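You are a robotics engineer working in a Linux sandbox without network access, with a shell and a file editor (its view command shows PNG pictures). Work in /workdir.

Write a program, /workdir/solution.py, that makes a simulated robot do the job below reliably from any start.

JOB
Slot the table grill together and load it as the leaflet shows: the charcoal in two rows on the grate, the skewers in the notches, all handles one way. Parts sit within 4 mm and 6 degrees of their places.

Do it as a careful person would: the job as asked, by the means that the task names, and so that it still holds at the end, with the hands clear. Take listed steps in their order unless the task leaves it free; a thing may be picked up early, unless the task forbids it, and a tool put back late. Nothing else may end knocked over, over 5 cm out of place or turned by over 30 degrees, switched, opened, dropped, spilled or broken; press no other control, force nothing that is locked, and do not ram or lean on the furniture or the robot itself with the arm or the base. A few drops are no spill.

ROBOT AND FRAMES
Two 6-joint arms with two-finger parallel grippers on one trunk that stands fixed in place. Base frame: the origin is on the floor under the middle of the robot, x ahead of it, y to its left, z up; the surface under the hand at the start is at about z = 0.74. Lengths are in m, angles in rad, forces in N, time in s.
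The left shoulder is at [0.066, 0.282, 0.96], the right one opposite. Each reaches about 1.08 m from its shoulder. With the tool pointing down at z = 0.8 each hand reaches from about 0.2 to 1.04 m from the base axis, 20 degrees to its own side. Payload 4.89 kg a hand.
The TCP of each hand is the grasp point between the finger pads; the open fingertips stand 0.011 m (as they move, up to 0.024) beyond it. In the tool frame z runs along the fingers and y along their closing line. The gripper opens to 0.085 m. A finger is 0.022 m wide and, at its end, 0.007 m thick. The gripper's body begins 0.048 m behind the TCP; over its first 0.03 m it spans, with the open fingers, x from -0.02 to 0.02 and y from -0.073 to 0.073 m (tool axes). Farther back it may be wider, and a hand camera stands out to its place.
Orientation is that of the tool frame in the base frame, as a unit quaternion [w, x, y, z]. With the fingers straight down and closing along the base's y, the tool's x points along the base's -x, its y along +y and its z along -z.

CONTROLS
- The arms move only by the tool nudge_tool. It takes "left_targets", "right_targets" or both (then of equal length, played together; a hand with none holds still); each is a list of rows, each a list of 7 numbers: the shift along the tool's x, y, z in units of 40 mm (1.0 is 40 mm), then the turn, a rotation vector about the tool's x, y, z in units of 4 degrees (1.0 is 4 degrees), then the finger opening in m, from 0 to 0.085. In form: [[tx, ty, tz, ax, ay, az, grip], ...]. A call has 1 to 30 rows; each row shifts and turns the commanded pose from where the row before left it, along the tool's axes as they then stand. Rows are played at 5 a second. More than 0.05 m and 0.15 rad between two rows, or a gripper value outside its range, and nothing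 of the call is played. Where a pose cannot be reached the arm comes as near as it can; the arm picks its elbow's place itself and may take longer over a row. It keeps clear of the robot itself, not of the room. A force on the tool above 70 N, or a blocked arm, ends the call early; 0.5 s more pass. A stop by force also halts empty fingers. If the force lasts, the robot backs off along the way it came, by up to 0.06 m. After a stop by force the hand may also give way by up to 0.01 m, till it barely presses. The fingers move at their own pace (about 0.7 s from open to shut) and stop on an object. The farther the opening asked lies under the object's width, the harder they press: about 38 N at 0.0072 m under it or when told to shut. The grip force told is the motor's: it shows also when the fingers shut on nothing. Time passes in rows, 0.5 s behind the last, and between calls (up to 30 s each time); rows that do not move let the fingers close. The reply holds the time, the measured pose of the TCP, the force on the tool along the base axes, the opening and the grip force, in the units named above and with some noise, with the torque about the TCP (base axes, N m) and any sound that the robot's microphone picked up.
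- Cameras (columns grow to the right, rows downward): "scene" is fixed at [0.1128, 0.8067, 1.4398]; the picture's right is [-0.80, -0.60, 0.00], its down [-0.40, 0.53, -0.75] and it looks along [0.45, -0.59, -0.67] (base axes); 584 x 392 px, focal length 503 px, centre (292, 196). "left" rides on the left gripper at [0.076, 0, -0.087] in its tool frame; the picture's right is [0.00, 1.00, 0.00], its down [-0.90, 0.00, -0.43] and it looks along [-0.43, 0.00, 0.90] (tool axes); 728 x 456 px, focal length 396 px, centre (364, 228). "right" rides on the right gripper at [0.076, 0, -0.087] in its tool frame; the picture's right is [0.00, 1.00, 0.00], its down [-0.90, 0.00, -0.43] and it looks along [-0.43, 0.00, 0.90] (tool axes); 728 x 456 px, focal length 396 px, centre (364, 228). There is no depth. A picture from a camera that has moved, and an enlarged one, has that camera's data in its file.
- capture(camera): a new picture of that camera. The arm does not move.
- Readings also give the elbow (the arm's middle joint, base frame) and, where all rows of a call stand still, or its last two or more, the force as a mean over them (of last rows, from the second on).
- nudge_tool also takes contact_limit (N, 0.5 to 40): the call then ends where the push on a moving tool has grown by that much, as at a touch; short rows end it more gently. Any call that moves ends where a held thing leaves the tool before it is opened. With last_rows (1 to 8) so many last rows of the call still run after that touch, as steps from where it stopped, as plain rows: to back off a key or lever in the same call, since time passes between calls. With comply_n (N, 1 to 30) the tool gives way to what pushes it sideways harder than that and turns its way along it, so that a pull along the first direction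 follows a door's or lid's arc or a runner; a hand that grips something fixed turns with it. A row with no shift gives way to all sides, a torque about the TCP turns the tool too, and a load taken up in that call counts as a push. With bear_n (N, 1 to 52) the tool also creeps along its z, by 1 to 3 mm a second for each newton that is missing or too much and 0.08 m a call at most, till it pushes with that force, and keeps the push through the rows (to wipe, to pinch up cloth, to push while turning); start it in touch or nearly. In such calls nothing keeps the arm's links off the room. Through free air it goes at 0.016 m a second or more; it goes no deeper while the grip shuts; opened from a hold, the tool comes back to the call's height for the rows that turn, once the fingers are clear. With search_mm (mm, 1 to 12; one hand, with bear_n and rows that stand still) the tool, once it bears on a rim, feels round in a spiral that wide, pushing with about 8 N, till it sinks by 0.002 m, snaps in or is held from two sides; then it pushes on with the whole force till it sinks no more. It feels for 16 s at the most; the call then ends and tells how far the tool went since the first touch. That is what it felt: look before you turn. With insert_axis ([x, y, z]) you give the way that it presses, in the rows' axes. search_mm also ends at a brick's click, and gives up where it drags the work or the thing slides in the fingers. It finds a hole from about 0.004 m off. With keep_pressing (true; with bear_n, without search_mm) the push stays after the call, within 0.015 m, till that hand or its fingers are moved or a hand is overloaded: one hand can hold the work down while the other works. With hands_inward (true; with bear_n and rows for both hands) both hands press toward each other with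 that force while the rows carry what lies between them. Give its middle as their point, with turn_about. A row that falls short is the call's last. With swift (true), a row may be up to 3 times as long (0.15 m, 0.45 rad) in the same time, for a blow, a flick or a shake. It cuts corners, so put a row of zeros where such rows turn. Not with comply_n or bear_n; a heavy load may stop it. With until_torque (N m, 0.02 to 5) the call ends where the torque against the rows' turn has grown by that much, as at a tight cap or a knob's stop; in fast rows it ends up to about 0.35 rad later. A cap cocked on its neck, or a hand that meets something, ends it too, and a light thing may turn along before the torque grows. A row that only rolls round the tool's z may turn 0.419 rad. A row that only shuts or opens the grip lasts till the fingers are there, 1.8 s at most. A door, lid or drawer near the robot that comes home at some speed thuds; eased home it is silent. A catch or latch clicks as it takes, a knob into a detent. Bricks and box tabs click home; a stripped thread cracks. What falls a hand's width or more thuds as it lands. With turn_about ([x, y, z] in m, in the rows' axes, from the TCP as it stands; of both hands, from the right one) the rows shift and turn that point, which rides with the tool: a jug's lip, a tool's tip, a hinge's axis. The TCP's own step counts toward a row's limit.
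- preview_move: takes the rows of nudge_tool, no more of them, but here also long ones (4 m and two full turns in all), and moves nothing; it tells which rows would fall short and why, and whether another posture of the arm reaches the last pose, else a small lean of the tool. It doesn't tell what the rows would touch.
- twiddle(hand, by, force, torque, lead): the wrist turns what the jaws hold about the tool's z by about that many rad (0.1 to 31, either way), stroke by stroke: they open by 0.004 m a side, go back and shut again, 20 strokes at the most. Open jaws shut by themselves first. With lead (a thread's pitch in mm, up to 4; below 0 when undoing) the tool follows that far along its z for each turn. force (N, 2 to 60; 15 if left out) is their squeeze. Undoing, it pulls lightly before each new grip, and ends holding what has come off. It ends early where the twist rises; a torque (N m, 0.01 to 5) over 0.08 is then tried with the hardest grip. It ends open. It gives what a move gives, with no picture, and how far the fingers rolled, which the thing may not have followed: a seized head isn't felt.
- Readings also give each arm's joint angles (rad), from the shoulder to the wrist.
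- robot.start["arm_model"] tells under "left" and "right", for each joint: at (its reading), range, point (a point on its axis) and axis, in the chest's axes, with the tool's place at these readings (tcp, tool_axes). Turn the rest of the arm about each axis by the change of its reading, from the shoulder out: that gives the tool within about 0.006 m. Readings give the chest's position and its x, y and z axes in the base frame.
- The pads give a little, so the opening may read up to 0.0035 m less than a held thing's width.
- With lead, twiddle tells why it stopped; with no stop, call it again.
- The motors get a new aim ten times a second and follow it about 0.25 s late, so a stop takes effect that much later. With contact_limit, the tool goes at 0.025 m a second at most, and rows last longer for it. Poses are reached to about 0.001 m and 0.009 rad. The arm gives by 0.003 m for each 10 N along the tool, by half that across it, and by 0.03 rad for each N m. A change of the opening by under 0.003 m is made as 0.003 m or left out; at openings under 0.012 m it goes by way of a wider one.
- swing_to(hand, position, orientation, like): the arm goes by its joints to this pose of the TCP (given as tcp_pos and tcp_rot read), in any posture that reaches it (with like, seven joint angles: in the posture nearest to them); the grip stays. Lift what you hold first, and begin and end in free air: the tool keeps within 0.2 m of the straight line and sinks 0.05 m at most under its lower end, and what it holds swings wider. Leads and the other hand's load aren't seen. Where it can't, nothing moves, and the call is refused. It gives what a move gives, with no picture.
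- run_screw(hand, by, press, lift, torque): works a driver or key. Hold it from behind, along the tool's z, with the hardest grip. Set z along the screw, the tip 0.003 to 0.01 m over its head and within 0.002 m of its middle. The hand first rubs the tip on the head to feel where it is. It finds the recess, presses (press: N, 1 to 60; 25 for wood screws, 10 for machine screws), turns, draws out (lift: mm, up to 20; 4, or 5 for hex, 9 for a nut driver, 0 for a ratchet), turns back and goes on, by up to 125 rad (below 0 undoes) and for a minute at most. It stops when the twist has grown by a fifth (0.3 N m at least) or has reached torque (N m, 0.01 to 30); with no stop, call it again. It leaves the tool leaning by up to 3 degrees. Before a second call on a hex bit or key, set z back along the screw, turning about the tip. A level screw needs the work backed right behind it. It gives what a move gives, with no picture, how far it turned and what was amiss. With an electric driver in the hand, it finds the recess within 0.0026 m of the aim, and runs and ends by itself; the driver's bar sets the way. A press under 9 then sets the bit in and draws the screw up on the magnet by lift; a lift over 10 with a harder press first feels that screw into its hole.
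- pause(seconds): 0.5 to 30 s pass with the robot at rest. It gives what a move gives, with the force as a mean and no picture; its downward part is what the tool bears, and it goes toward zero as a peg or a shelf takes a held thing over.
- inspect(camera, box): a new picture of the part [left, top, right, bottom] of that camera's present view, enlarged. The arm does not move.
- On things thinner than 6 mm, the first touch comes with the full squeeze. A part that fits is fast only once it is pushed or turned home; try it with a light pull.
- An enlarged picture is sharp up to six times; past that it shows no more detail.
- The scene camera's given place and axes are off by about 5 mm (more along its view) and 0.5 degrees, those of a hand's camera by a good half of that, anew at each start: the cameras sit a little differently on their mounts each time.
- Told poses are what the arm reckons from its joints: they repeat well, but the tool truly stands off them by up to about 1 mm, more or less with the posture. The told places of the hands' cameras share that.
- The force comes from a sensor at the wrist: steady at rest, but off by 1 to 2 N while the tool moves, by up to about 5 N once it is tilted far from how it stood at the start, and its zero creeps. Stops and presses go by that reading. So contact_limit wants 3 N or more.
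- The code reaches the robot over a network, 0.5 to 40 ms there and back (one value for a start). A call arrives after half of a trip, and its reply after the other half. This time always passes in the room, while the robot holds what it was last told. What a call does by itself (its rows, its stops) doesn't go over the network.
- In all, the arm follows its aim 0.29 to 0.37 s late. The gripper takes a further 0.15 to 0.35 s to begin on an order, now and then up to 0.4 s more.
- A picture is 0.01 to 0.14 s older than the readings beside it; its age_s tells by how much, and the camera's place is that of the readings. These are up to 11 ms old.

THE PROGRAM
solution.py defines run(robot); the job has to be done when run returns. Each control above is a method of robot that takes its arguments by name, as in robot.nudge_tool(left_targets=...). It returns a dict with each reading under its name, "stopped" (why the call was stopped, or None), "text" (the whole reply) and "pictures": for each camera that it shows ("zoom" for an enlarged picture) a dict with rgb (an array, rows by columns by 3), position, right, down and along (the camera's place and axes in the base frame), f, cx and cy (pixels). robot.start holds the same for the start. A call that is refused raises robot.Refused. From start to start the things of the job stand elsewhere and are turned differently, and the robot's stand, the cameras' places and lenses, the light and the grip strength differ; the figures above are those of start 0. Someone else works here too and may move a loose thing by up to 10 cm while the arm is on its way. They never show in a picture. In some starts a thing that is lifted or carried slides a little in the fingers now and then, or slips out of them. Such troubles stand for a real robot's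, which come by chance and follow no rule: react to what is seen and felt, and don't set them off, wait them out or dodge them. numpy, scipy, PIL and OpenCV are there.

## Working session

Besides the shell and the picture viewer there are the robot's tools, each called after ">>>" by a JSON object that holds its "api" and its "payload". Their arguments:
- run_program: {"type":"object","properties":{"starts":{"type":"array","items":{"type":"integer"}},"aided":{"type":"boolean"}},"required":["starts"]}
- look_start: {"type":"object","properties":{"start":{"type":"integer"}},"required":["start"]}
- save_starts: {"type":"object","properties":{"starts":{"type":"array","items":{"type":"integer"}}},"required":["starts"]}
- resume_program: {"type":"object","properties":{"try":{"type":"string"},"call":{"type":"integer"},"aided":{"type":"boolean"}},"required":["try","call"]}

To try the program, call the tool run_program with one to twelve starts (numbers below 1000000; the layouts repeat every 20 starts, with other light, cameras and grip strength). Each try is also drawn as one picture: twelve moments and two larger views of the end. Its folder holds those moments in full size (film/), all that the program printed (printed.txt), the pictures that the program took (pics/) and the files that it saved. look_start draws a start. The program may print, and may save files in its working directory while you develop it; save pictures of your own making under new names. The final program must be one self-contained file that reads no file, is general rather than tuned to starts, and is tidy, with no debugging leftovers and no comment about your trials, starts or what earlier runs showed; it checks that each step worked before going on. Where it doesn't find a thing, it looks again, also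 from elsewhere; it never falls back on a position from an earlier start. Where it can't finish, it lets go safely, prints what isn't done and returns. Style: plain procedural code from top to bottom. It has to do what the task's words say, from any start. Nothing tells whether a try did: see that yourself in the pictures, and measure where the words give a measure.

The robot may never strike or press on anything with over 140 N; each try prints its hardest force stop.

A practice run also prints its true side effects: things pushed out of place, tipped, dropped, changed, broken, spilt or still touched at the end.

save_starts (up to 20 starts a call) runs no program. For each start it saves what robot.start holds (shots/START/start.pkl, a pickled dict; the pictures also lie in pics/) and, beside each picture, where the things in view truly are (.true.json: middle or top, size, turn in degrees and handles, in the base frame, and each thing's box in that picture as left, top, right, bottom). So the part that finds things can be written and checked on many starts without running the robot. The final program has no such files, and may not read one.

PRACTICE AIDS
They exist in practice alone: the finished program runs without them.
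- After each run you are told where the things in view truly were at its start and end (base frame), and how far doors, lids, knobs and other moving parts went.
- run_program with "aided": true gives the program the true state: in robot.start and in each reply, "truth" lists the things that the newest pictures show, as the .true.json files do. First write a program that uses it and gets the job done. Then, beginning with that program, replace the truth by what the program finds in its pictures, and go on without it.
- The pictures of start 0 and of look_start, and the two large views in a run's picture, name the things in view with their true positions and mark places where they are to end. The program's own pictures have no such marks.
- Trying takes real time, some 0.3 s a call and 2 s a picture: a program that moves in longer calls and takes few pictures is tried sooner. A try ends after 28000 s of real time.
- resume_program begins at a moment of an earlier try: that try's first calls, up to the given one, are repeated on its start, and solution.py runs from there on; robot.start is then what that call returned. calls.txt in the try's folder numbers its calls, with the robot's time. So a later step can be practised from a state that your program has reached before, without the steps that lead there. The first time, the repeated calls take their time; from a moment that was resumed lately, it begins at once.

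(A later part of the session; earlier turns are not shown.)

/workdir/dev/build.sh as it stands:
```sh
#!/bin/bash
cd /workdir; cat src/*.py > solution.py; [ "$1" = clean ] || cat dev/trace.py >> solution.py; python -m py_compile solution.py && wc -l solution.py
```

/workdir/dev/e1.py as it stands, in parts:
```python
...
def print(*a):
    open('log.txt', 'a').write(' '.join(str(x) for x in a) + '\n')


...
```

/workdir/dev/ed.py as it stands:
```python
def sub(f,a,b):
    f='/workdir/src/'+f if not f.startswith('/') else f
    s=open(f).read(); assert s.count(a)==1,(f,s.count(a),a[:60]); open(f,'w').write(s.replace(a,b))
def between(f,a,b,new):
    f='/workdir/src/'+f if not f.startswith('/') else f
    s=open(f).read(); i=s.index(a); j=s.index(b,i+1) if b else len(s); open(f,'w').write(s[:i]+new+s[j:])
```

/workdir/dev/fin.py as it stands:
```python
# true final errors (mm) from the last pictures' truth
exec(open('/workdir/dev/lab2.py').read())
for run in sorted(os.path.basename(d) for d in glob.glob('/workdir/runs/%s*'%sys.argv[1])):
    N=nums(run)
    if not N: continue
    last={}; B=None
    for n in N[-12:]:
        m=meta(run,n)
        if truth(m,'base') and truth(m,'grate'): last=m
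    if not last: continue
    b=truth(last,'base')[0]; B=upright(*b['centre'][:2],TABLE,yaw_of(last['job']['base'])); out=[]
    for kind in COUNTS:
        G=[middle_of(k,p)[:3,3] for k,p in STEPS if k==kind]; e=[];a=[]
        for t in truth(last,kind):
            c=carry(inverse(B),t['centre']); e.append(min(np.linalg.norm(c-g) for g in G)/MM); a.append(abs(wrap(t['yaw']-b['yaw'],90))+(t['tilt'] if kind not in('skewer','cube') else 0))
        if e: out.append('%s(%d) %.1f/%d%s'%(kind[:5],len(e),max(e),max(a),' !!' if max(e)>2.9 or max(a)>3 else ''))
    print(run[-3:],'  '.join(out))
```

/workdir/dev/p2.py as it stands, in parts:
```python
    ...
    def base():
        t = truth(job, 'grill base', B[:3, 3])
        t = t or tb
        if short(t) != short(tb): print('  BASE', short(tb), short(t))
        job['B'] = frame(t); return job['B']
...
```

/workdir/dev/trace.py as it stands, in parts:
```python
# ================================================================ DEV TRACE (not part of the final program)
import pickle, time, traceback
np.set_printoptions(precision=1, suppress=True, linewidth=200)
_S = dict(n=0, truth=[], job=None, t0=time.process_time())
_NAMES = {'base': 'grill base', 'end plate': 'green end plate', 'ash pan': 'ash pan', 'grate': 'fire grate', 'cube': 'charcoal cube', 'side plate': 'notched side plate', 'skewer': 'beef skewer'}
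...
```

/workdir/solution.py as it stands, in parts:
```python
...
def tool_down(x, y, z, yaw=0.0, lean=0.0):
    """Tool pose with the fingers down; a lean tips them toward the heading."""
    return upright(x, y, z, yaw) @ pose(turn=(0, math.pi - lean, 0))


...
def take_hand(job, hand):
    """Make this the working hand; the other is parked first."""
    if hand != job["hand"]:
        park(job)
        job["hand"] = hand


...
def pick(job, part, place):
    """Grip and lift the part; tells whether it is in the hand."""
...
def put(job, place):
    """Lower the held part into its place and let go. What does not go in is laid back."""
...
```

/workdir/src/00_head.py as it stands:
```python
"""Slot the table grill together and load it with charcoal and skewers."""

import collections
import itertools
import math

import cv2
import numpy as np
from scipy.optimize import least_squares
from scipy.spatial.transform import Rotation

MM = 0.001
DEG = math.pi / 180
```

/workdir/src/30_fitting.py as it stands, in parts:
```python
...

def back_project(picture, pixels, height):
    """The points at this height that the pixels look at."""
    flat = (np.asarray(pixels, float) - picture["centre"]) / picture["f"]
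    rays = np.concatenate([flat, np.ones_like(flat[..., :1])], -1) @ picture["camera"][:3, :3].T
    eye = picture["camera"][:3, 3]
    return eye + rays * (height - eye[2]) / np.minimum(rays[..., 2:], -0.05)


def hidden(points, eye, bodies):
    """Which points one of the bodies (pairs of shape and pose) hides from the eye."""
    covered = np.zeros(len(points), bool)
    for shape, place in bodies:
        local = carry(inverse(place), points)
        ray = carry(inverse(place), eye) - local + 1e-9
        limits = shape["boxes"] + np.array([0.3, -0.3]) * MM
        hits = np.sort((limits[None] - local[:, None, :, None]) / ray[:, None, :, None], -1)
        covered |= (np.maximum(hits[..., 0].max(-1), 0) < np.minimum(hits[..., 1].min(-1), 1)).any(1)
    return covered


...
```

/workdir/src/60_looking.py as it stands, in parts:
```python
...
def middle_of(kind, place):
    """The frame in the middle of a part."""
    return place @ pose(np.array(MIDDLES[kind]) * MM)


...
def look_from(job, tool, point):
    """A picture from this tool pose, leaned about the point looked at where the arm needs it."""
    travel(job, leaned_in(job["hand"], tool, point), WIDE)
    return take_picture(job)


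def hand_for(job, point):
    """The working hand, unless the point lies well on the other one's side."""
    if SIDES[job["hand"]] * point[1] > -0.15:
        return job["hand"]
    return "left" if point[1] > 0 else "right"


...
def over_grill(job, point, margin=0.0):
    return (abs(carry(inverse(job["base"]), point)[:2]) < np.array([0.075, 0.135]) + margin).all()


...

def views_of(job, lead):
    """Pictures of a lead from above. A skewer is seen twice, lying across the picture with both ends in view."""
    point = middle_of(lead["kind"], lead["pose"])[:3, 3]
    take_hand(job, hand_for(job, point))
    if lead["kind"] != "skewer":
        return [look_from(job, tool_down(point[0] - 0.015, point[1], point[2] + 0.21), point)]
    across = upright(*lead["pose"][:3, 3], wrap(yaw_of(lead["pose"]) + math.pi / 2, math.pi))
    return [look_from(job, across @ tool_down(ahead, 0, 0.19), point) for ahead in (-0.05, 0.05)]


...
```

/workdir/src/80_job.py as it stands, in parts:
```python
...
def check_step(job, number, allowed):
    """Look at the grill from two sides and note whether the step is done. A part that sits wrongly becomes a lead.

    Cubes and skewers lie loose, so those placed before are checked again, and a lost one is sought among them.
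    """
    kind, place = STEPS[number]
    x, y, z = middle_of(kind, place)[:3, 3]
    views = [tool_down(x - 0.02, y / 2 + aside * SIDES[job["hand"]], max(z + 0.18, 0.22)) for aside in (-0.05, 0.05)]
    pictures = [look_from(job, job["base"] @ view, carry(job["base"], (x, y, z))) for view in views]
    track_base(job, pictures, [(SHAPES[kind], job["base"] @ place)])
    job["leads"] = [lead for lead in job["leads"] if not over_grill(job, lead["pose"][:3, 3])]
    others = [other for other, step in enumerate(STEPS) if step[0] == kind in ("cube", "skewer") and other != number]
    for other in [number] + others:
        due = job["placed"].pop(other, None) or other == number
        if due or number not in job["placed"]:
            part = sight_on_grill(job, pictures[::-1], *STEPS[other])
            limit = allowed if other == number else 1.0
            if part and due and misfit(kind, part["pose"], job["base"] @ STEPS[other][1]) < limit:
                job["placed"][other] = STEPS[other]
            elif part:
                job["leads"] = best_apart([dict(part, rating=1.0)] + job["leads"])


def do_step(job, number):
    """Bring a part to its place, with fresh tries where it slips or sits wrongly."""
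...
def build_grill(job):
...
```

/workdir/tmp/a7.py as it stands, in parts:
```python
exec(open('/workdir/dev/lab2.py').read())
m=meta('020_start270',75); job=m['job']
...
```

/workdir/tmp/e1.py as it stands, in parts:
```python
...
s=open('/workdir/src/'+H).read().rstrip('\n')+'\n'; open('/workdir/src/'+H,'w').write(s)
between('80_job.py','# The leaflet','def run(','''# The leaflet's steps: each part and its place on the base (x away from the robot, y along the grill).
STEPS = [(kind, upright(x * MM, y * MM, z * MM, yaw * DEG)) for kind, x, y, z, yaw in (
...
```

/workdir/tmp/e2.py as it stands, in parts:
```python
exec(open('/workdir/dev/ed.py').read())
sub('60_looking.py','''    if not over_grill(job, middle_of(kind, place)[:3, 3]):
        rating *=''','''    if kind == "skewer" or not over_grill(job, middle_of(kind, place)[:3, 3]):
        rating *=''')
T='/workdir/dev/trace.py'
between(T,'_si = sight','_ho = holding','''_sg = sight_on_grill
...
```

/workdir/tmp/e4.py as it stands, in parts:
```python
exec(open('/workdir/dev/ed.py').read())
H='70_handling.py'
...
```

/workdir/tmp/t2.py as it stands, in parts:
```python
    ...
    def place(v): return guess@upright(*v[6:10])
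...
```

```bash
cd /workdir && python - <<'E'
exec(open('dev/ed.py').read())
between('60_looking.py','def views_of','    across = upright','''def views_of(job, lead):
    """Pictures of a lead from above: two for a part on the grill, and two for a skewer, with both its ends in view."""
    x, y, z = point = middle_of(lead["kind"], lead["pose"])[:3, 3]
    take_hand(job, hand_for(job, point))
    if lead["kind"] != "skewer":
        asides = (-0.05, 0.05) if over_grill(job, point) else (0,)
        return [look_from(job, tool_down(x - 0.015, y + aside, z + 0.21), point) for aside in asides]
''')
sub('80_job.py','''        if part:
            if not pick(job, part, place):
                continue
            put(job, place)
''','''        if part and pick(job, part, place):
            put(job, place)
        elif part and not over_grill(job, middle_of(kind, part["pose"])[:3, 3]):
            continue
''')
E
dev/build.sh clean; python - <<'E'
import ast,re,collections
s=open('/workdir/solution.py').read(); t=ast.parse(s)
names=collections.Counter(n.id for n in ast.walk(t) if isinstance(n,ast.Name) and isinstance(n.ctx,ast.Load))
for n in t.body:
    if isinstance(n,ast.FunctionDef) and not names[n.name]: print('unused fn',n.name)
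    if isinstance(n,ast.Assign):
        for x in ast.walk(n.targets[0]):
            if isinstance(x,ast.Name) and not names[x.id]: print('unused const',x.id)
    if isinstance(n,ast.FunctionDef):
        st={x.id for x in ast.walk(n) if isinstance(x,ast.Name) and isinstance(x.ctx,ast.Store)}|{a.arg for a in n.args.args}
        ld={x.id for x in ast.walk(n) if isinstance(x,ast.Name) and isinstance(x.ctx,ast.Load)}
        if st-ld-{'_'}: print(n.name,'unused',st-ld-{'_'})
print([i+1 for i,l in enumerate(s.split('\n')) if len(l)>120], re.findall(r'print\(.*|open\(.*|truth',s))
E
grep -n 'middle_of("base"\|MIDDLES' solution.py; sed -n '/^def do_step/,$p' solution.py
```

```text
1285 solution.py
unused fn back_project
unused fn run
[] ['print(f"Stopped: {trouble}. Not in place:", ", ".join(f"{count} x {kind}" for kind, count in left.items()))', 'print(f"The hand is not parked: {trouble}")']
694:MIDDLES = {"base": (0, 0, 13), "end plate": (0, 0, 42.5), "ash pan": (0, 0, 10), "grate": (0, 0, 23),
700:    return place @ pose(np.array(MIDDLES[kind]) * MM)
def do_step(job, number):
    """Bring a part to its place, with fresh tries where it slips or sits wrongly."""
    kind, place = STEPS[number]
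    job["blocked"], allowed = [], 0.8
    for _ in range(10):
        part = find(job, kind, place)
        if part and pick(job, part, place):
            put(job, place)
        elif part and not over_grill(job, middle_of(kind, part["pose"])[:3, 3]):
            continue
        check_step(job, number, allowed)
        if number in job["placed"]:
            return
        if not (part or likely_leads(job, kind)):
            raise RuntimeError(f"no loose {kind} is to be seen")
        allowed = min(1.0, allowed + 0.1)
    raise RuntimeError(f"the {kind} does not get into its place")


def build_grill(job):
    park(job)
    pictures = find_base(job)
    for hand in ("right", "left"):
        if not (calibrate(job, hand) or calibrate(job, hand)):
            raise RuntimeError(f"the {hand} camera does not make out the base")
    note_survey(job, pictures, COUNTS)
    for _ in range(len(STEPS) + 10):
        do_step(job, steps_left(job)[0])
        if not steps_left(job):
            return
    raise RuntimeError("the parts do not stay in their places")


def run(robot):
    job = {"robot": robot, "reading": robot.start, "hand": "left", "opening": dict.fromkeys(SIDES, WIDE),
           "mount": dict.fromkeys(SIDES, np.eye(4)), "base": None, "rack": None, "leads": [], "last seen": {},
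           "placed": {}, "blocked": [], "held": None}
    try:
        build_grill(job)
    except Exception as trouble:
        left = collections.Counter(STEPS[number][0] for number in steps_left(job))
        print(f"Stopped: {trouble}. Not in place:", ", ".join(f"{count} x {kind}" for kind, count in left.items()))
    try:
        if holding(job):
            lay_back(job)
        park(job)
    except (RuntimeError, robot.Refused) as trouble:
        print(f"The hand is not parked: {trouble}")
```

```bash
cd /workdir && python - <<'E'
exec(open('dev/ed.py').read())
between('30_fitting.py','def back_project','def hidden','')
sub('60_looking.py','''MIDDLES = {"base": (0, 0, 13), "end plate": (0, 0, 42.5), "ash pan": (0, 0, 10), "grate": (0, 0, 23),
           "cube": (0, 0, 12.5), "side plate": (0, 0, 37.5), "skewer": (-24, 0, 0)}
''','''MIDDLES = {"end plate": (0, 0, 42.5), "ash pan": (0, 0, 10), "grate": (0, 0, 23), "cube": (0, 0, 12.5),
           "side plate": (0, 0, 37.5), "skewer": (-24, 0, 0)}
''')
sub('00_head.py','''"""Slot the table grill together and load it with charcoal and skewers."""
''','''"""Slot the table grill together and load it with charcoal and skewers.

The hand cameras survey the table and are calibrated on the grill's base. Parts are located by laying models of
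their edges over the pictures. Each step of the leaflet is then: find the part, look again from close by, pick it,
measure it in the hand, lower it under a force limit, and check it in its place.
"""
''')
sub('80_job.py','''def build_grill(job):
''','''def build_grill(job):
    """Find the base and the parts, then work through the leaflet, always at its first step that is not done."""
''')
sub('80_job.py','''        build_grill(job)
    except''','''        build_grill(job)
        print("The grill is put together and loaded.")
    except''')
sub('/workdir/dev/trace.py','import pickle, time, traceback\n','import pickle, time, traceback\nMIDDLES["base"] = (0, 0, 13)\n')
sub('/workdir/dev/lab2.py','np.set_printoptions','MIDDLES["base"] = (0, 0, 13)\nnp.set_printoptions')
E
dev/build.sh && mkdir -p snap/022 && cp src/*.py snap/022/
```

```text
1376 solution.py
```

>>> {"api": "run_program", "payload": {"starts": [300,303,305,306,308,309,311,312,314,315,317,318], "aided": true}}

```text
start 300: the program ran to its end; ended at 824 s after 464 calls; force stops 0; side effects: none; picture: runs/022_start300/film.png
truly, at the start (base frame, m): grill base middle [0.601, 0.127, 0.753], turned -87.0 degrees; green end plate middle [0.64, 0.44, 0.794], turned -91.0 degrees; notched side plate middle [0.708, 0.439, 0.789], turned -91.0 degrees; green end plate middle [0.606, 0.441, 0.794], turned -91.0 degrees; notched side plate middle [0.674, 0.439, 0.789], turned -91.0 degrees; ash pan middle [0.539, 0.442, 0.758], turned -91.0 degrees; fire grate middle [0.436, 0.444, 0.771], turned -91.0 degrees; charcoal cube middle [0.451, 0.267, 0.752], turned -69.0 degrees; charcoal cube middle [0.424, 0.158, 0.756], turned -88.0 degrees; charcoal cube middle [0.373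, 0.215, 0.752], turned -129.0 degrees; charcoal cube middle [0.474, 0.158, 0.756], turned -93.0 degrees; charcoal cube middle [0.474, 0.102, 0.756], turned -86.0 degrees; beef skewer middle [0.588, -0.063, 0.76], turned -93.0 degrees; beef skewer middle [0.586, -0.107, 0.76], turned -93.0 degrees; beef skewer middle [0.584, -0.151, 0.76], turned -93.0 degrees; beef skewer middle [0.582, -0.195, 0.76], turned -93.0 degrees
truly, at the end (base frame, m): grill base middle [0.601, 0.127, 0.753], turned -87.0 degrees; green end plate middle [0.596, 0.239, 0.792], turned -177.0 degrees; notched side plate middle [0.551, 0.125, 0.807], turned 93.0 degrees; green end plate middle [0.607, 0.015, 0.792], turned -177.0 degrees; notched side plate middle [0.652, 0.13, 0.807], turned 93.0 degrees; ash pan middle [0.601, 0.127, 0.76], turned 93.0 degrees; fire grate middle [0.601, 0.127, 0.777], turned 93.0 degrees; charcoal cube middle [0.581, 0.148, 0.788], turned -88.0 degrees; charcoal cube middle [0.616, 0.192, 0.788], turned -177.0 degrees; charcoal cube middle [0.619, 0.106, 0.788], turned -87.0 degrees; charcoal cube middle [0.58, 0.191, 0.788], turned 93.0 degrees; charcoal cube middle [0.585, 0.104, 0.788], turned -87.0 degrees; charcoal cube middle [0.622, 0.063, 0.788], turned -178.0 degrees; charcoal cube middle [0.617, 0.149, 0.788], turned -87.0 degrees; charcoal cube middle [0.586, 0.061, 0.788], turned -179.0 degrees; beef skewer middle [0.579, 0.072, 0.835], turned -87.0 degrees
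The grill is put together and loaded.

start 303: the program ran to its end; ended at 833 s after 463 calls; force stops 0; side effects: none; picture: runs/022_start303/film.png
truly, at the start (base frame, m): grill base middle [0.611, -0.016, 0.753], turned -85.0 degrees; green end plate middle [0.645, 0.289, 0.794], turned -88.0 degrees; notched side plate middle [0.713, 0.292, 0.789], turned -88.0 degrees; green end plate middle [0.611, 0.288, 0.794], turned -88.0 degrees; notched side plate middle [0.679, 0.291, 0.789], turned -88.0 degrees; ash pan middle [0.544, 0.286, 0.758], turned -88.0 degrees; fire grate middle [0.428, 0.327, 0.771], turned 94.0 degrees; charcoal cube middle [0.439, 0.117, 0.752], turned 2.0 degrees; charcoal cube middle [0.427, 0.006, 0.756], turned -89.0 degrees; charcoal cube middle [0.426, -0.05, 0.756], turned -93.0 degrees; charcoal cube middle [0.425, -0.106, 0.756], turned -86.0 degrees; charcoal cube middle [0.478, 0.062, 0.756], turned -90.0 degrees; charcoal cube middle [0.477, 0.006, 0.756], turned -94.0 degrees; charcoal cube middle [0.476, -0.05, 0.756], turned -87.0 degrees; charcoal cube middle [0.389, -0.179, 0.752], turned 88.0 degrees; beef skewer middle [0.565, -0.215, 0.76], turned -90.0 degrees
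truly, at the end (base frame, m): grill base middle [0.611, -0.016, 0.753], turned -85.0 degrees; green end plate middle [0.602, 0.096, 0.792], turned 5.0 degrees; notched side plate middle [0.661, -0.012, 0.807], turned -85.0 degrees; green end plate middle [0.62, -0.128, 0.792], turned 4.0 degrees; notched side plate middle [0.561, -0.02, 0.807], turned -85.0 degrees; ash pan middle [0.611, -0.016, 0.76], turned -86.0 degrees; fire grate middle [0.61, -0.016, 0.777], turned 95.0 degrees; charcoal cube middle [0.592, 0.003, 0.788], turned 5.0 degrees; charcoal cube middle [0.588, 0.045, 0.788], turned -85.0 degrees; charcoal cube middle [0.624, 0.05, 0.788], turned -175.0 degrees; charcoal cube middle [0.634, -0.08, 0.788], turned -176.0 degrees; charcoal cube middle [0.598, -0.082, 0.788], turned -85.0 degrees; charcoal cube middle [0.595, -0.039, 0.788], turned -85.0 degrees; charcoal cube middle [0.63, -0.036, 0.788], turned -86.0 degrees; charcoal cube middle [0.628, 0.006, 0.788], turned 95.0 degrees; beef skewer middle [0.577, 0.071, 0.835], turned -85.0 degrees
The grill is put together and loaded.

start 305: the program ran to its end; ended at 847 s after 469 calls; force stops 0; side effects: none; picture: runs/022_start305/film.png
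truly, at the start (base frame, m): grill base middle [0.765, 0.086, 0.753], turned -88.0 degrees; green end plate middle [0.798, 0.385, 0.794], turned -90.0 degrees; notched side plate middle [0.866, 0.385, 0.789], turned -90.0 degrees; green end plate middle [0.764, 0.385, 0.794], turned -90.0 degrees; notched side plate middle [0.832, 0.385, 0.789], turned -90.0 degrees; ash pan middle [0.697, 0.385, 0.758], turned -90.0 degrees; fire grate middle [0.594, 0.385, 0.771], turned -90.0 degrees; charcoal cube middle [0.569, -0.012, 0.756], turned 37.0 degrees; charcoal cube middle [0.576, 0.108, 0.756], turned -89.0 degrees; charcoal cube middle [0.575, 0.052, 0.756], turned -93.0 degrees; charcoal cube middle [0.525, 0.111, 0.752], turned -46.0 degrees; charcoal cube middle [0.527, 0.216, 0.752], turned 93.0 degrees; charcoal cube middle [0.626, 0.108, 0.756], turned -94.0 degrees; charcoal cube middle [0.625, 0.052, 0.756], turned -87.0 degrees; charcoal cube middle [0.625, -0.004, 0.756], turned -91.0 degrees; beef skewer middle [0.725, -0.115, 0.76], turned -93.0 degrees
truly, at the end (base frame, m): grill base middle [0.765, 0.086, 0.753], turned -88.0 degrees; green end plate middle [0.768, -0.026, 0.792], turned 2.0 degrees; notched side plate middle [0.715, 0.084, 0.807], turned 92.0 degrees; green end plate middle [0.761, 0.198, 0.792], turned -178.0 degrees; notched side plate middle [0.815, 0.087, 0.807], turned 92.0 degrees; ash pan middle [0.764, 0.086, 0.76], turned 92.0 degrees; fire grate middle [0.766, 0.086, 0.777], turned 92.0 degrees; charcoal cube middle [0.746, 0.107, 0.788], turned 2.0 degrees; charcoal cube middle [0.786, 0.023, 0.788], turned -178.0 degrees; charcoal cube middle [0.783, 0.065, 0.788], turned -88.0 degrees; charcoal cube middle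 [0.747, 0.064, 0.788], turned -88.0 degrees; charcoal cube middle [0.749, 0.022, 0.788], turned 92.0 degrees; charcoal cube middle [0.78, 0.151, 0.788], turned -178.0 degrees; charcoal cube middle [0.781, 0.109, 0.788], turned -88.0 degrees; charcoal cube middle [0.745, 0.15, 0.788], turned -87.0 degrees; beef skewer middle [0.738, 0.139, 0.835], turned -88.0 degrees
The grill is put together and loaded.

start 306: the program ran to its end; ended at 844 s after 465 calls; force stops 0; side effects: none; picture: runs/022_start306/film.png
truly, at the start (base frame, m): grill base middle [0.609, -0.02, 0.753], turned -90.0 degrees; green end plate middle [0.648, 0.285, 0.794], turned -90.0 degrees; notched side plate middle [0.716, 0.285, 0.789], turned -90.0 degrees; green end plate middle [0.614, 0.285, 0.794], turned -90.0 degrees; notched side plate middle [0.682, 0.285, 0.789], turned -90.0 degrees; ash pan middle [0.547, 0.285, 0.758], turned -90.0 degrees; fire grate middle [0.444, 0.285, 0.771], turned -90.0 degrees; charcoal cube middle [0.453, 0.089, 0.756], turned -79.0 degrees; charcoal cube middle [0.424, 0.02, 0.756], turned -92.0 degrees; charcoal cube middle [0.42, -0.036, 0.756], turned -96.0 degrees; charcoal cube middle [0.368, -0.225, 0.752], turned -111.0 degrees; charcoal cube middle [0.746, 0.028, 0.752], turned -2.0 degrees; charcoal cube middle [0.474, 0.016, 0.756], turned -97.0 degrees; charcoal cube middle [0.47, -0.04, 0.756], turned -90.0 degrees; charcoal cube middle [0.384, -0.153, 0.752], turned -84.0 degrees; beef skewer middle [0.565, -0.215, 0.76], turned -90.0 degrees
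truly, at the end (base frame, m): grill base middle [0.609, -0.02, 0.753], turned -90.0 degrees; green end plate middle [0.609, -0.132, 0.792], turned -180.0 degrees; notched side plate middle [0.66, -0.02, 0.807], turned 90.0 degrees; green end plate middle [0.61, 0.092, 0.792], turned -180.0 degrees; notched side plate middle [0.559, -0.02, 0.807], turned -90.0 degrees; ash pan middle [0.609, -0.02, 0.76], turned 90.0 degrees; fire grate middle [0.609, -0.02, 0.777], turned -90.0 degrees; charcoal cube middle [0.591, -0.041, 0.788], turned -91.0 degrees; charcoal cube middle [0.626, 0.001, 0.788], turned -90.0 degrees; charcoal cube middle [0.628, 0.043, 0.788], turned 0.0 degrees; charcoal cube middle [0.59, 0.002, 0.788], turned -89.0 degrees; charcoal cube middle [0.626, -0.042, 0.788], turned -1.0 degrees; charcoal cube middle [0.59, -0.083, 0.788], turned -89.0 degrees; charcoal cube middle [0.627, -0.084, 0.788], turned 0.0 degrees; charcoal cube middle [0.591, 0.045, 0.788], turned -89.0 degrees; beef skewer middle [0.585, 0.07, 0.835], turned -90.0 degrees
The grill is put together and loaded.

start 308: the program ran to its end; ended at 838 s after 463 calls; force stops 0; side effects: none; picture: runs/022_start308/film.png
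truly, at the start (base frame, m): grill base middle [0.661, 0.025, 0.753], turned -91.0 degrees; green end plate middle [0.698, 0.335, 0.794], turned -90.0 degrees; notched side plate middle [0.766, 0.335, 0.789], turned -90.0 degrees; green end plate middle [0.664, 0.335, 0.794], turned -90.0 degrees; notched side plate middle [0.732, 0.335, 0.789], turned -90.0 degrees; ash pan middle [0.597, 0.335, 0.758], turned -90.0 degrees; fire grate middle [0.494, 0.335, 0.771], turned -90.0 degrees; charcoal cube middle [0.518, 0.108, 0.756], turned 23.0 degrees; charcoal cube middle [0.474, 0.058, 0.756], turned -88.0 degrees; charcoal cube middle [0.474, 0.002, 0.756], turned -92.0 degrees; charcoal cube middle [0.474, -0.054, 0.756], turned -85.0 degrees; charcoal cube middle [0.425, 0.144, 0.752], turned 8.0 degrees; charcoal cube middle [0.524, 0.058, 0.756], turned -93.0 degrees; charcoal cube middle [0.524, 0.002, 0.756], turned -86.0 degrees; charcoal cube middle [0.442, -0.122, 0.752], turned 111.0 degrees; beef skewer middle [0.42, -0.296, 0.752], turned -179.0 degrees
truly, at the end (base frame, m): grill base middle [0.661, 0.025, 0.753], turned -91.0 degrees; green end plate middle [0.662, 0.137, 0.792], turned -1.0 degrees; notched side plate middle [0.611, 0.025, 0.807], turned 89.0 degrees; green end plate middle [0.659, -0.087, 0.792], turned -1.0 degrees; notched side plate middle [0.711, 0.024, 0.807], turned 89.0 degrees; ash pan middle [0.66, 0.025, 0.76], turned -91.0 degrees; fire grate middle [0.661, 0.025, 0.777], turned -90.0 degrees; charcoal cube middle [0.644, 0.047, 0.788], turned -1.0 degrees; charcoal cube middle [0.678, 0.004, 0.788], turned -90.0 degrees; charcoal cube middle [0.678, -0.04, 0.788], turned 0.0 degrees; charcoal cube middle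 [0.644, 0.09, 0.788], turned -90.0 degrees; charcoal cube middle [0.643, 0.003, 0.788], turned -1.0 degrees; charcoal cube middle [0.642, -0.039, 0.788], turned -90.0 degrees; charcoal cube middle [0.68, 0.088, 0.788], turned 0.0 degrees; charcoal cube middle [0.678, 0.046, 0.788], turned 89.0 degrees; beef skewer middle [0.636, -0.066, 0.835], turned 89.0 degrees
The grill is put together and loaded.

start 309: the program ran to its end; ended at 874 s after 481 calls; force stops 0; side effects: none; picture: runs/022_start309/film.png
truly, at the start (base frame, m): grill base middle [0.61, -0.017, 0.753], turned -92.0 degrees; green end plate middle [0.648, 0.285, 0.794], turned -90.0 degrees; notched side plate middle [0.716, 0.285, 0.789], turned -90.0 degrees; green end plate middle [0.614, 0.285, 0.794], turned -90.0 degrees; notched side plate middle [0.682, 0.285, 0.789], turned -90.0 degrees; ash pan middle [0.547, 0.285, 0.758], turned -90.0 degrees; fire grate middle [0.444, 0.285, 0.771], turned -90.0 degrees; charcoal cube middle [0.376, -0.129, 0.752], turned -161.0 degrees; charcoal cube middle [0.424, 0.008, 0.756], turned -88.0 degrees; charcoal cube middle [0.424, -0.048, 0.756], turned -92.0 degrees; charcoal cube middle [0.373, -0.035, 0.752], turned -70.0 degrees; charcoal cube middle [0.736, 0.001, 0.752], turned 38.0 degrees; charcoal cube middle [0.474, 0.008, 0.756], turned -93.0 degrees; charcoal cube middle [0.474, -0.048, 0.756], turned -86.0 degrees; charcoal cube middle [0.388, -0.182, 0.752], turned 180.0 degrees; beef skewer middle [0.562, -0.219, 0.76], turned -89.0 degrees
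truly, at the end (base frame, m): grill base middle [0.61, -0.017, 0.753], turned -92.0 degrees; green end plate middle [0.606, -0.13, 0.792], turned 178.0 degrees; notched side plate middle [0.56, -0.016, 0.807], turned -92.0 degrees; green end plate middle [0.615, 0.094, 0.792], turned 178.0 degrees; notched side plate middle [0.66, -0.02, 0.807], turned -92.0 degrees; ash pan middle [0.609, -0.017, 0.76], turned 88.0 degrees; fire grate middle [0.61, -0.017, 0.777], turned -92.0 degrees; charcoal cube middle [0.593, 0.004, 0.788], turned 178.0 degrees; charcoal cube middle [0.627, -0.039, 0.788], turned -92.0 degrees; charcoal cube middle [0.631, 0.045, 0.788], turned -2.0 degrees; charcoal cube middle [0.592, -0.039, 0.788], turned -93.0 degrees; charcoal cube middle [0.595, 0.047, 0.788], turned -1.0 degrees; charcoal cube middle [0.626, -0.082, 0.788], turned -2.0 degrees; charcoal cube middle [0.629, 0.003, 0.788], turned -92.0 degrees; charcoal cube middle [0.591, -0.082, 0.788], turned 178.0 degrees; beef skewer middle [0.589, 0.073, 0.835], turned -92.0 degrees
The grill is put together and loaded.

start 311: the program ran to its end; ended at 904 s after 496 calls; force stops 0; side effects: none; picture: runs/022_start311/film.png
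truly, at the start (base frame, m): grill base middle [0.762, -0.033, 0.753], turned -89.0 degrees; green end plate middle [0.798, 0.285, 0.794], turned -90.0 degrees; notched side plate middle [0.866, 0.285, 0.789], turned -90.0 degrees; green end plate middle [0.764, 0.285, 0.794], turned -90.0 degrees; notched side plate middle [0.832, 0.285, 0.789], turned -90.0 degrees; ash pan middle [0.697, 0.285, 0.758], turned -90.0 degrees; fire grate middle [0.594, 0.285, 0.771], turned -90.0 degrees; charcoal cube middle [0.573, 0.118, 0.752], turned -177.0 degrees; charcoal cube middle [0.576, -0.001, 0.756], turned -85.0 degrees; charcoal cube middle [0.58, -0.057, 0.756], turned -89.0 degrees; charcoal cube middle [0.54, -0.187, 0.752], turned 140.0 degrees; charcoal cube middle [0.526, 0.129, 0.752], turned 177.0 degrees; charcoal cube middle [0.626, 0.002, 0.756], turned -90.0 degrees; charcoal cube middle [0.63, -0.054, 0.756], turned -83.0 degrees; charcoal cube middle [0.605, -0.099, 0.756], turned -15.0 degrees; beef skewer middle [0.716, -0.215, 0.76], turned -90.0 degrees
truly, at the end (base frame, m): grill base middle [0.762, -0.033, 0.753], turned -89.0 degrees; green end plate middle [0.761, 0.079, 0.792], turned 1.0 degrees; notched side plate middle [0.712, -0.033, 0.807], turned 90.0 degrees; green end plate middle [0.763, -0.145, 0.792], turned -179.0 degrees; notched side plate middle [0.812, -0.032, 0.807], turned 90.0 degrees; ash pan middle [0.761, -0.033, 0.76], turned 91.0 degrees; fire grate middle [0.763, -0.034, 0.777], turned 91.0 degrees; charcoal cube middle [0.781, -0.097, 0.788], turned 89.0 degrees; charcoal cube middle [0.778, -0.011, 0.788], turned -89.0 degrees; charcoal cube middle [0.78, -0.055, 0.788], turned -90.0 degrees; charcoal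 cube middle [0.744, -0.01, 0.788], turned -180.0 degrees; charcoal cube middle [0.78, 0.032, 0.788], turned 90.0 degrees; charcoal cube middle [0.744, -0.097, 0.788], turned -91.0 degrees; charcoal cube middle [0.742, 0.033, 0.788], turned -89.0 degrees; charcoal cube middle [0.743, -0.054, 0.788], turned 1.0 degrees; beef skewer middle [0.736, 0.057, 0.835], turned -89.0 degrees
The grill is put together and loaded.

start 312: the program ran to its end; ended at 809 s after 462 calls; force stops 0; side effects: none; picture: runs/022_start312/film.png
truly, at the start (base frame, m): grill base middle [0.608, -0.032, 0.753], turned -91.0 degrees; green end plate middle [0.644, 0.277, 0.794], turned -93.0 degrees; notched side plate middle [0.712, 0.273, 0.789], turned -93.0 degrees; green end plate middle [0.61, 0.279, 0.794], turned -93.0 degrees; notched side plate middle [0.678, 0.275, 0.789], turned -93.0 degrees; ash pan middle [0.543, 0.282, 0.758], turned -93.0 degrees; fire grate middle [0.44, 0.288, 0.771], turned -93.0 degrees; charcoal cube middle [0.723, 0.066, 0.752], turned -134.0 degrees; charcoal cube middle [0.432, 0.019, 0.756], turned -86.0 degrees; charcoal cube middle [0.433, -0.037, 0.756], turned -90.0 degrees; charcoal cube middle [0.488, -0.089, 0.756], turned 115.0 degrees; charcoal cube middle [0.418, -0.147, 0.752], turned -98.0 degrees; charcoal cube middle [0.482, 0.02, 0.756], turned -91.0 degrees; charcoal cube middle [0.483, -0.036, 0.756], turned -84.0 degrees; charcoal cube middle [0.718, -0.066, 0.752], turned 154.0 degrees; beef skewer middle [0.565, -0.215, 0.76], turned -90.0 degrees
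truly, at the end (base frame, m): grill base middle [0.608, -0.032, 0.753], turned -91.0 degrees; green end plate middle [0.611, 0.08, 0.792], turned 179.0 degrees; notched side plate middle [0.66, -0.033, 0.807], turned -91.0 degrees; green end plate middle [0.608, -0.144, 0.792], turned 179.0 degrees; notched side plate middle [0.559, -0.031, 0.807], turned -91.0 degrees; ash pan middle [0.609, -0.033, 0.76], turned 89.0 degrees; fire grate middle [0.609, -0.032, 0.777], turned -91.0 degrees; charcoal cube middle [0.589, -0.053, 0.788], turned -91.0 degrees; charcoal cube middle [0.627, 0.031, 0.788], turned -1.0 degrees; charcoal cube middle [0.627, -0.098, 0.788], turned -1.0 degrees; charcoal cube middle [0.591, -0.01, 0.788], turned 89.0 degrees; charcoal cube middle [0.626, -0.011, 0.788], turned -91.0 degrees; charcoal cube middle [0.625, -0.054, 0.788], turned -91.0 degrees; charcoal cube middle [0.592, 0.032, 0.788], turned -90.0 degrees; charcoal cube middle [0.59, -0.096, 0.788], turned 179.0 degrees; beef skewer middle [0.585, 0.058, 0.835], turned -91.0 degrees
The grill is put together and loaded.

start 314: the program ran to its end; ended at 807 s after 461 calls; force stops 0; side effects: none; picture: runs/022_start314/film.png
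truly, at the start (base frame, m): grill base middle [0.602, -0.026, 0.753], turned -87.0 degrees; green end plate middle [0.648, 0.285, 0.794], turned -90.0 degrees; notched side plate middle [0.716, 0.285, 0.789], turned -90.0 degrees; green end plate middle [0.614, 0.285, 0.794], turned -90.0 degrees; notched side plate middle [0.682, 0.285, 0.789], turned -90.0 degrees; ash pan middle [0.547, 0.285, 0.758], turned -90.0 degrees; fire grate middle [0.444, 0.285, 0.771], turned -90.0 degrees; charcoal cube middle [0.424, 0.064, 0.756], turned -95.0 degrees; charcoal cube middle [0.424, 0.008, 0.756], turned -88.0 degrees; charcoal cube middle [0.424, -0.048, 0.756], turned -92.0 degrees; charcoal cube middle [0.447, -0.096, 0.756], turned 35.0 degrees; charcoal cube middle [0.377, 0.089, 0.752], turned -179.0 degrees; charcoal cube middle [0.474, 0.008, 0.756], turned -93.0 degrees; charcoal cube middle [0.474, -0.048, 0.756], turned -86.0 degrees; charcoal cube middle [0.421, 0.114, 0.752], turned -176.0 degrees; beef skewer middle [0.566, -0.215, 0.76], turned -90.0 degrees
truly, at the end (base frame, m): grill base middle [0.602, -0.026, 0.753], turned -87.0 degrees; green end plate middle [0.595, 0.085, 0.792], turned 3.0 degrees; notched side plate middle [0.653, -0.024, 0.807], turned -86.0 degrees; green end plate middle [0.609, -0.138, 0.792], turned 3.0 degrees; notched side plate middle [0.553, -0.029, 0.807], turned -87.0 degrees; ash pan middle [0.602, -0.026, 0.76], turned -87.0 degrees; fire grate middle [0.602, -0.027, 0.777], turned -87.0 degrees; charcoal cube middle [0.617, 0.04, 0.788], turned -177.0 degrees; charcoal cube middle [0.621, -0.046, 0.788], turned -87.0 degrees; charcoal cube middle [0.589, -0.091, 0.788], turned -87.0 degrees; charcoal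 cube middle [0.583, -0.005, 0.788], turned 4.0 degrees; charcoal cube middle [0.624, -0.089, 0.788], turned 93.0 degrees; charcoal cube middle [0.619, -0.004, 0.788], turned -86.0 degrees; charcoal cube middle [0.58, 0.036, 0.788], turned -87.0 degrees; charcoal cube middle [0.585, -0.049, 0.788], turned -176.0 degrees; beef skewer middle [0.573, 0.062, 0.835], turned -87.0 degrees
The grill is put together and loaded.

start 315: the program ran to its end; ended at 903 s after 495 calls; force stops 0; side effects: none; picture: runs/022_start315/film.png
truly, at the start (base frame, m): grill base middle [0.619, 0.022, 0.753], turned -93.0 degrees; green end plate middle [0.648, 0.335, 0.794], turned -90.0 degrees; notched side plate middle [0.716, 0.335, 0.789], turned -90.0 degrees; green end plate middle [0.614, 0.335, 0.794], turned -90.0 degrees; notched side plate middle [0.682, 0.335, 0.789], turned -90.0 degrees; ash pan middle [0.547, 0.335, 0.758], turned -90.0 degrees; fire grate middle [0.418, 0.248, 0.767], turned 81.0 degrees; charcoal cube middle [0.369, -0.064, 0.752], turned 90.0 degrees; charcoal cube middle [0.424, 0.058, 0.756], turned -88.0 degrees; charcoal cube middle [0.424, 0.002, 0.756], turned -92.0 degrees; charcoal cube middle [0.424, -0.054, 0.756], turned -85.0 degrees; charcoal cube middle [0.448, 0.111, 0.756], turned 94.0 degrees; charcoal cube middle [0.474, 0.058, 0.756], turned -93.0 degrees; charcoal cube middle [0.474, 0.002, 0.756], turned -86.0 degrees; charcoal cube middle [0.47, -0.043, 0.756], turned 83.0 degrees; beef skewer middle [0.566, -0.165, 0.76], turned -90.0 degrees
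truly, at the end (base frame, m): grill base middle [0.619, 0.022, 0.753], turned -93.0 degrees; green end plate middle [0.625, 0.134, 0.792], turned 177.0 degrees; notched side plate middle [0.669, 0.019, 0.807], turned -93.0 degrees; green end plate middle [0.613, -0.09, 0.792], turned -3.0 degrees; notched side plate middle [0.569, 0.024, 0.807], turned -93.0 degrees; ash pan middle [0.618, 0.022, 0.76], turned 87.0 degrees; fire grate middle [0.619, 0.022, 0.777], turned 87.0 degrees; charcoal cube middle [0.599, -0.042, 0.788], turned 86.0 degrees; charcoal cube middle [0.641, 0.085, 0.788], turned -3.0 degrees; charcoal cube middle [0.605, 0.087, 0.788], turned -93.0 degrees; charcoal cube middle [0.638, 0.043, 0.788], turned -93.0 degrees; charcoal cube middle [0.636, -0.002, 0.788], turned 87.0 degrees; charcoal cube middle [0.634, -0.045, 0.788], turned -4.0 degrees; charcoal cube middle [0.602, 0.044, 0.788], turned -93.0 degrees; charcoal cube middle [0.6, 0.001, 0.788], turned -3.0 degrees; beef skewer middle [0.596, 0.077, 0.835], turned -93.0 degrees
The grill is put together and loaded.

start 317: the program ran to its end; ended at 844 s after 472 calls; force stops 0; side effects: none; picture: runs/022_start317/film.png
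truly, at the start (base frame, m): grill base middle [0.719, 0.038, 0.753], turned -88.0 degrees; green end plate middle [0.748, 0.335, 0.794], turned -90.0 degrees; notched side plate middle [0.816, 0.335, 0.789], turned -90.0 degrees; green end plate middle [0.714, 0.335, 0.794], turned -90.0 degrees; notched side plate middle [0.782, 0.335, 0.789], turned -90.0 degrees; ash pan middle [0.647, 0.335, 0.758], turned -90.0 degrees; fire grate middle [0.544, 0.335, 0.771], turned -90.0 degrees; charcoal cube middle [0.47, 0.03, 0.752], turned -177.0 degrees; charcoal cube middle [0.524, 0.058, 0.756], turned -88.0 degrees; charcoal cube middle [0.524, 0.002, 0.756], turned -92.0 degrees; charcoal cube middle [0.524, -0.054, 0.756], turned -85.0 degrees; charcoal cube middle [0.475, -0.024, 0.752], turned 30.0 degrees; charcoal cube middle [0.574, 0.058, 0.756], turned -93.0 degrees; charcoal cube middle [0.574, 0.002, 0.756], turned -86.0 degrees; charcoal cube middle [0.479, -0.232, 0.752], turned -15.0 degrees; beef skewer middle [0.683, -0.153, 0.76], turned -91.0 degrees
truly, at the end (base frame, m): grill base middle [0.719, 0.038, 0.753], turned -88.0 degrees; green end plate middle [0.725, -0.074, 0.792], turned 2.0 degrees; notched side plate middle [0.669, 0.036, 0.807], turned -87.0 degrees; green end plate middle [0.714, 0.15, 0.792], turned 3.0 degrees; notched side plate middle [0.769, 0.041, 0.807], turned -87.0 degrees; ash pan middle [0.719, 0.038, 0.76], turned 93.0 degrees; fire grate middle [0.72, 0.039, 0.777], turned -88.0 degrees; charcoal cube middle [0.739, 0.018, 0.788], turned -177.0 degrees; charcoal cube middle [0.735, 0.061, 0.788], turned -87.0 degrees; charcoal cube middle [0.734, 0.103, 0.788], turned -177.0 degrees; charcoal cube middle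 [0.698, 0.1, 0.788], turned -87.0 degrees; charcoal cube middle [0.702, 0.015, 0.788], turned 2.0 degrees; charcoal cube middle [0.704, -0.028, 0.788], turned -88.0 degrees; charcoal cube middle [0.74, -0.024, 0.788], turned -178.0 degrees; charcoal cube middle [0.701, 0.06, 0.788], turned 2.0 degrees; beef skewer middle [0.694, 0.055, 0.835], turned -88.0 degrees
The grill is put together and loaded.

start 318: the program ran to its end; ended at 944 s after 512 calls; force stops 0; side effects: none; picture: runs/022_start318/film.png
truly, at the start (base frame, m): grill base middle [0.649, 0.038, 0.753], turned -91.0 degrees; green end plate middle [0.698, 0.335, 0.794], turned -90.0 degrees; notched side plate middle [0.766, 0.335, 0.789], turned -90.0 degrees; green end plate middle [0.664, 0.335, 0.794], turned -90.0 degrees; notched side plate middle [0.732, 0.335, 0.789], turned -90.0 degrees; ash pan middle [0.597, 0.335, 0.758], turned -90.0 degrees; fire grate middle [0.458, 0.398, 0.767], turned 81.0 degrees; charcoal cube middle [0.482, -0.05, 0.756], turned -149.0 degrees; charcoal cube middle [0.474, 0.058, 0.756], turned -88.0 degrees; charcoal cube middle [0.474, 0.002, 0.756], turned -92.0 degrees; charcoal cube middle [0.431, -0.162, 0.752], turned 54.0 degrees; charcoal cube middle [0.524, 0.114, 0.756], turned -89.0 degrees; charcoal cube middle [0.524, 0.058, 0.756], turned -93.0 degrees; charcoal cube middle [0.524, 0.002, 0.756], turned -86.0 degrees; charcoal cube middle [0.442, -0.223, 0.752], turned -14.0 degrees; beef skewer middle [0.638, -0.165, 0.76], turned -93.0 degrees
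truly, at the end (base frame, m): grill base middle [0.649, 0.038, 0.753], turned -90.0 degrees; green end plate middle [0.648, -0.074, 0.792], turned 0.0 degrees; notched side plate middle [0.699, 0.038, 0.807], turned 90.0 degrees; green end plate middle [0.65, 0.15, 0.792], turned 0.0 degrees; notched side plate middle [0.599, 0.039, 0.807], turned 90.0 degrees; ash pan middle [0.649, 0.037, 0.76], turned 89.0 degrees; fire grate middle [0.649, 0.039, 0.777], turned 90.0 degrees; charcoal cube middle [0.632, 0.102, 0.788], turned 180.0 degrees; charcoal cube middle [0.666, -0.027, 0.788], turned 0.0 degrees; charcoal cube middle [0.667, 0.102, 0.788], turned 0.0 degrees; charcoal cube middle [0.631, 0.06, 0.788], turned 90.0 degrees; charcoal cube middle [0.668, 0.059, 0.788], turned -90.0 degrees; charcoal cube middle [0.631, -0.026, 0.788], turned -91.0 degrees; charcoal cube middle [0.668, 0.015, 0.788], turned -91.0 degrees; charcoal cube middle [0.631, 0.018, 0.788], turned -1.0 degrees; beef skewer middle [0.624, 0.02, 0.835], turned -90.0 degrees
The grill is put together and loaded.
```

```bash
cd /workdir && python dev/fin.py 022 | tail -40; cat dev/build.sh; diff -r src snap/022 && echo same
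```

```text
300 end p(2) 0.9/0  ash p(1) 0.0/0  grate(1) 0.0/0  cube(8) 1.3/2  side (2) 1.3/0  skewe(1) 0.8/0
303 end p(2) 0.7/1  ash p(1) 0.0/1  grate(1) 1.0/0  cube(8) 1.7/1  side (2) 0.5/0  skewe(1) 2.7/0
305 end p(2) 1.7/0  ash p(1) 1.0/0  grate(1) 1.0/0  cube(8) 1.4/1  side (2) 1.2/0  skewe(1) 0.8/0
306 end p(2) 1.9/0  ash p(1) 0.0/0  grate(1) 0.0/0  cube(8) 2.1/1  side (2) 1.2/0  skewe(1) 0.7/0
308 end p(2) 1.2/0  ash p(1) 1.0/0  grate(1) 0.0/1  cube(8) 1.4/1  side (2) 0.8/0  skewe(1) 1.2/0
309 end p(2) 1.6/0  ash p(1) 1.0/0  grate(1) 0.0/0  cube(8) 1.9/1  side (2) 1.4/0  skewe(1) 0.8/0
311 end p(2) 0.7/0  ash p(1) 1.0/0  grate(1) 1.4/0  cube(8) 2.5/2  side (2) 0.9/1  skewe(1) 1.6/0
312 end p(2) 2.2/0  ash p(1) 1.4/0  grate(1) 1.0/0  cube(8) 2.2/1  side (2) 2.1/0  skewe(1) 0.3/0
314 end p(2) 1.0/0  ash p(1) 0.0/0  grate(1) 1.0/0  cube(8) 1.3/1  side (2) 1.5/1  skewe(1) 0.5/0
315 end p(2) 1.2/0  ash p(1) 1.0/0  grate(1) 0.0/0  cube(8) 2.0/1  side (2) 1.0/0  skewe(1) 1.4/0
317 end p(2) 1.5/1  ash p(1) 0.0/1  grate(1) 1.4/0  cube(8) 1.6/1  side (2) 1.1/1  skewe(1) 0.3/0
318 end p(2) 0.5/0  ash p(1) 1.0/1  grate(1) 1.0/0  cube(8) 1.9/1  side (2) 0.7/0  skewe(1) 0.8/0
#!/bin/bash
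cd /workdir; cat src/*.py > solution.py; [ "$1" = clean ] || cat dev/trace.py >> solution.py; python -m py_compile solution.py && wc -l solution.py
same
```

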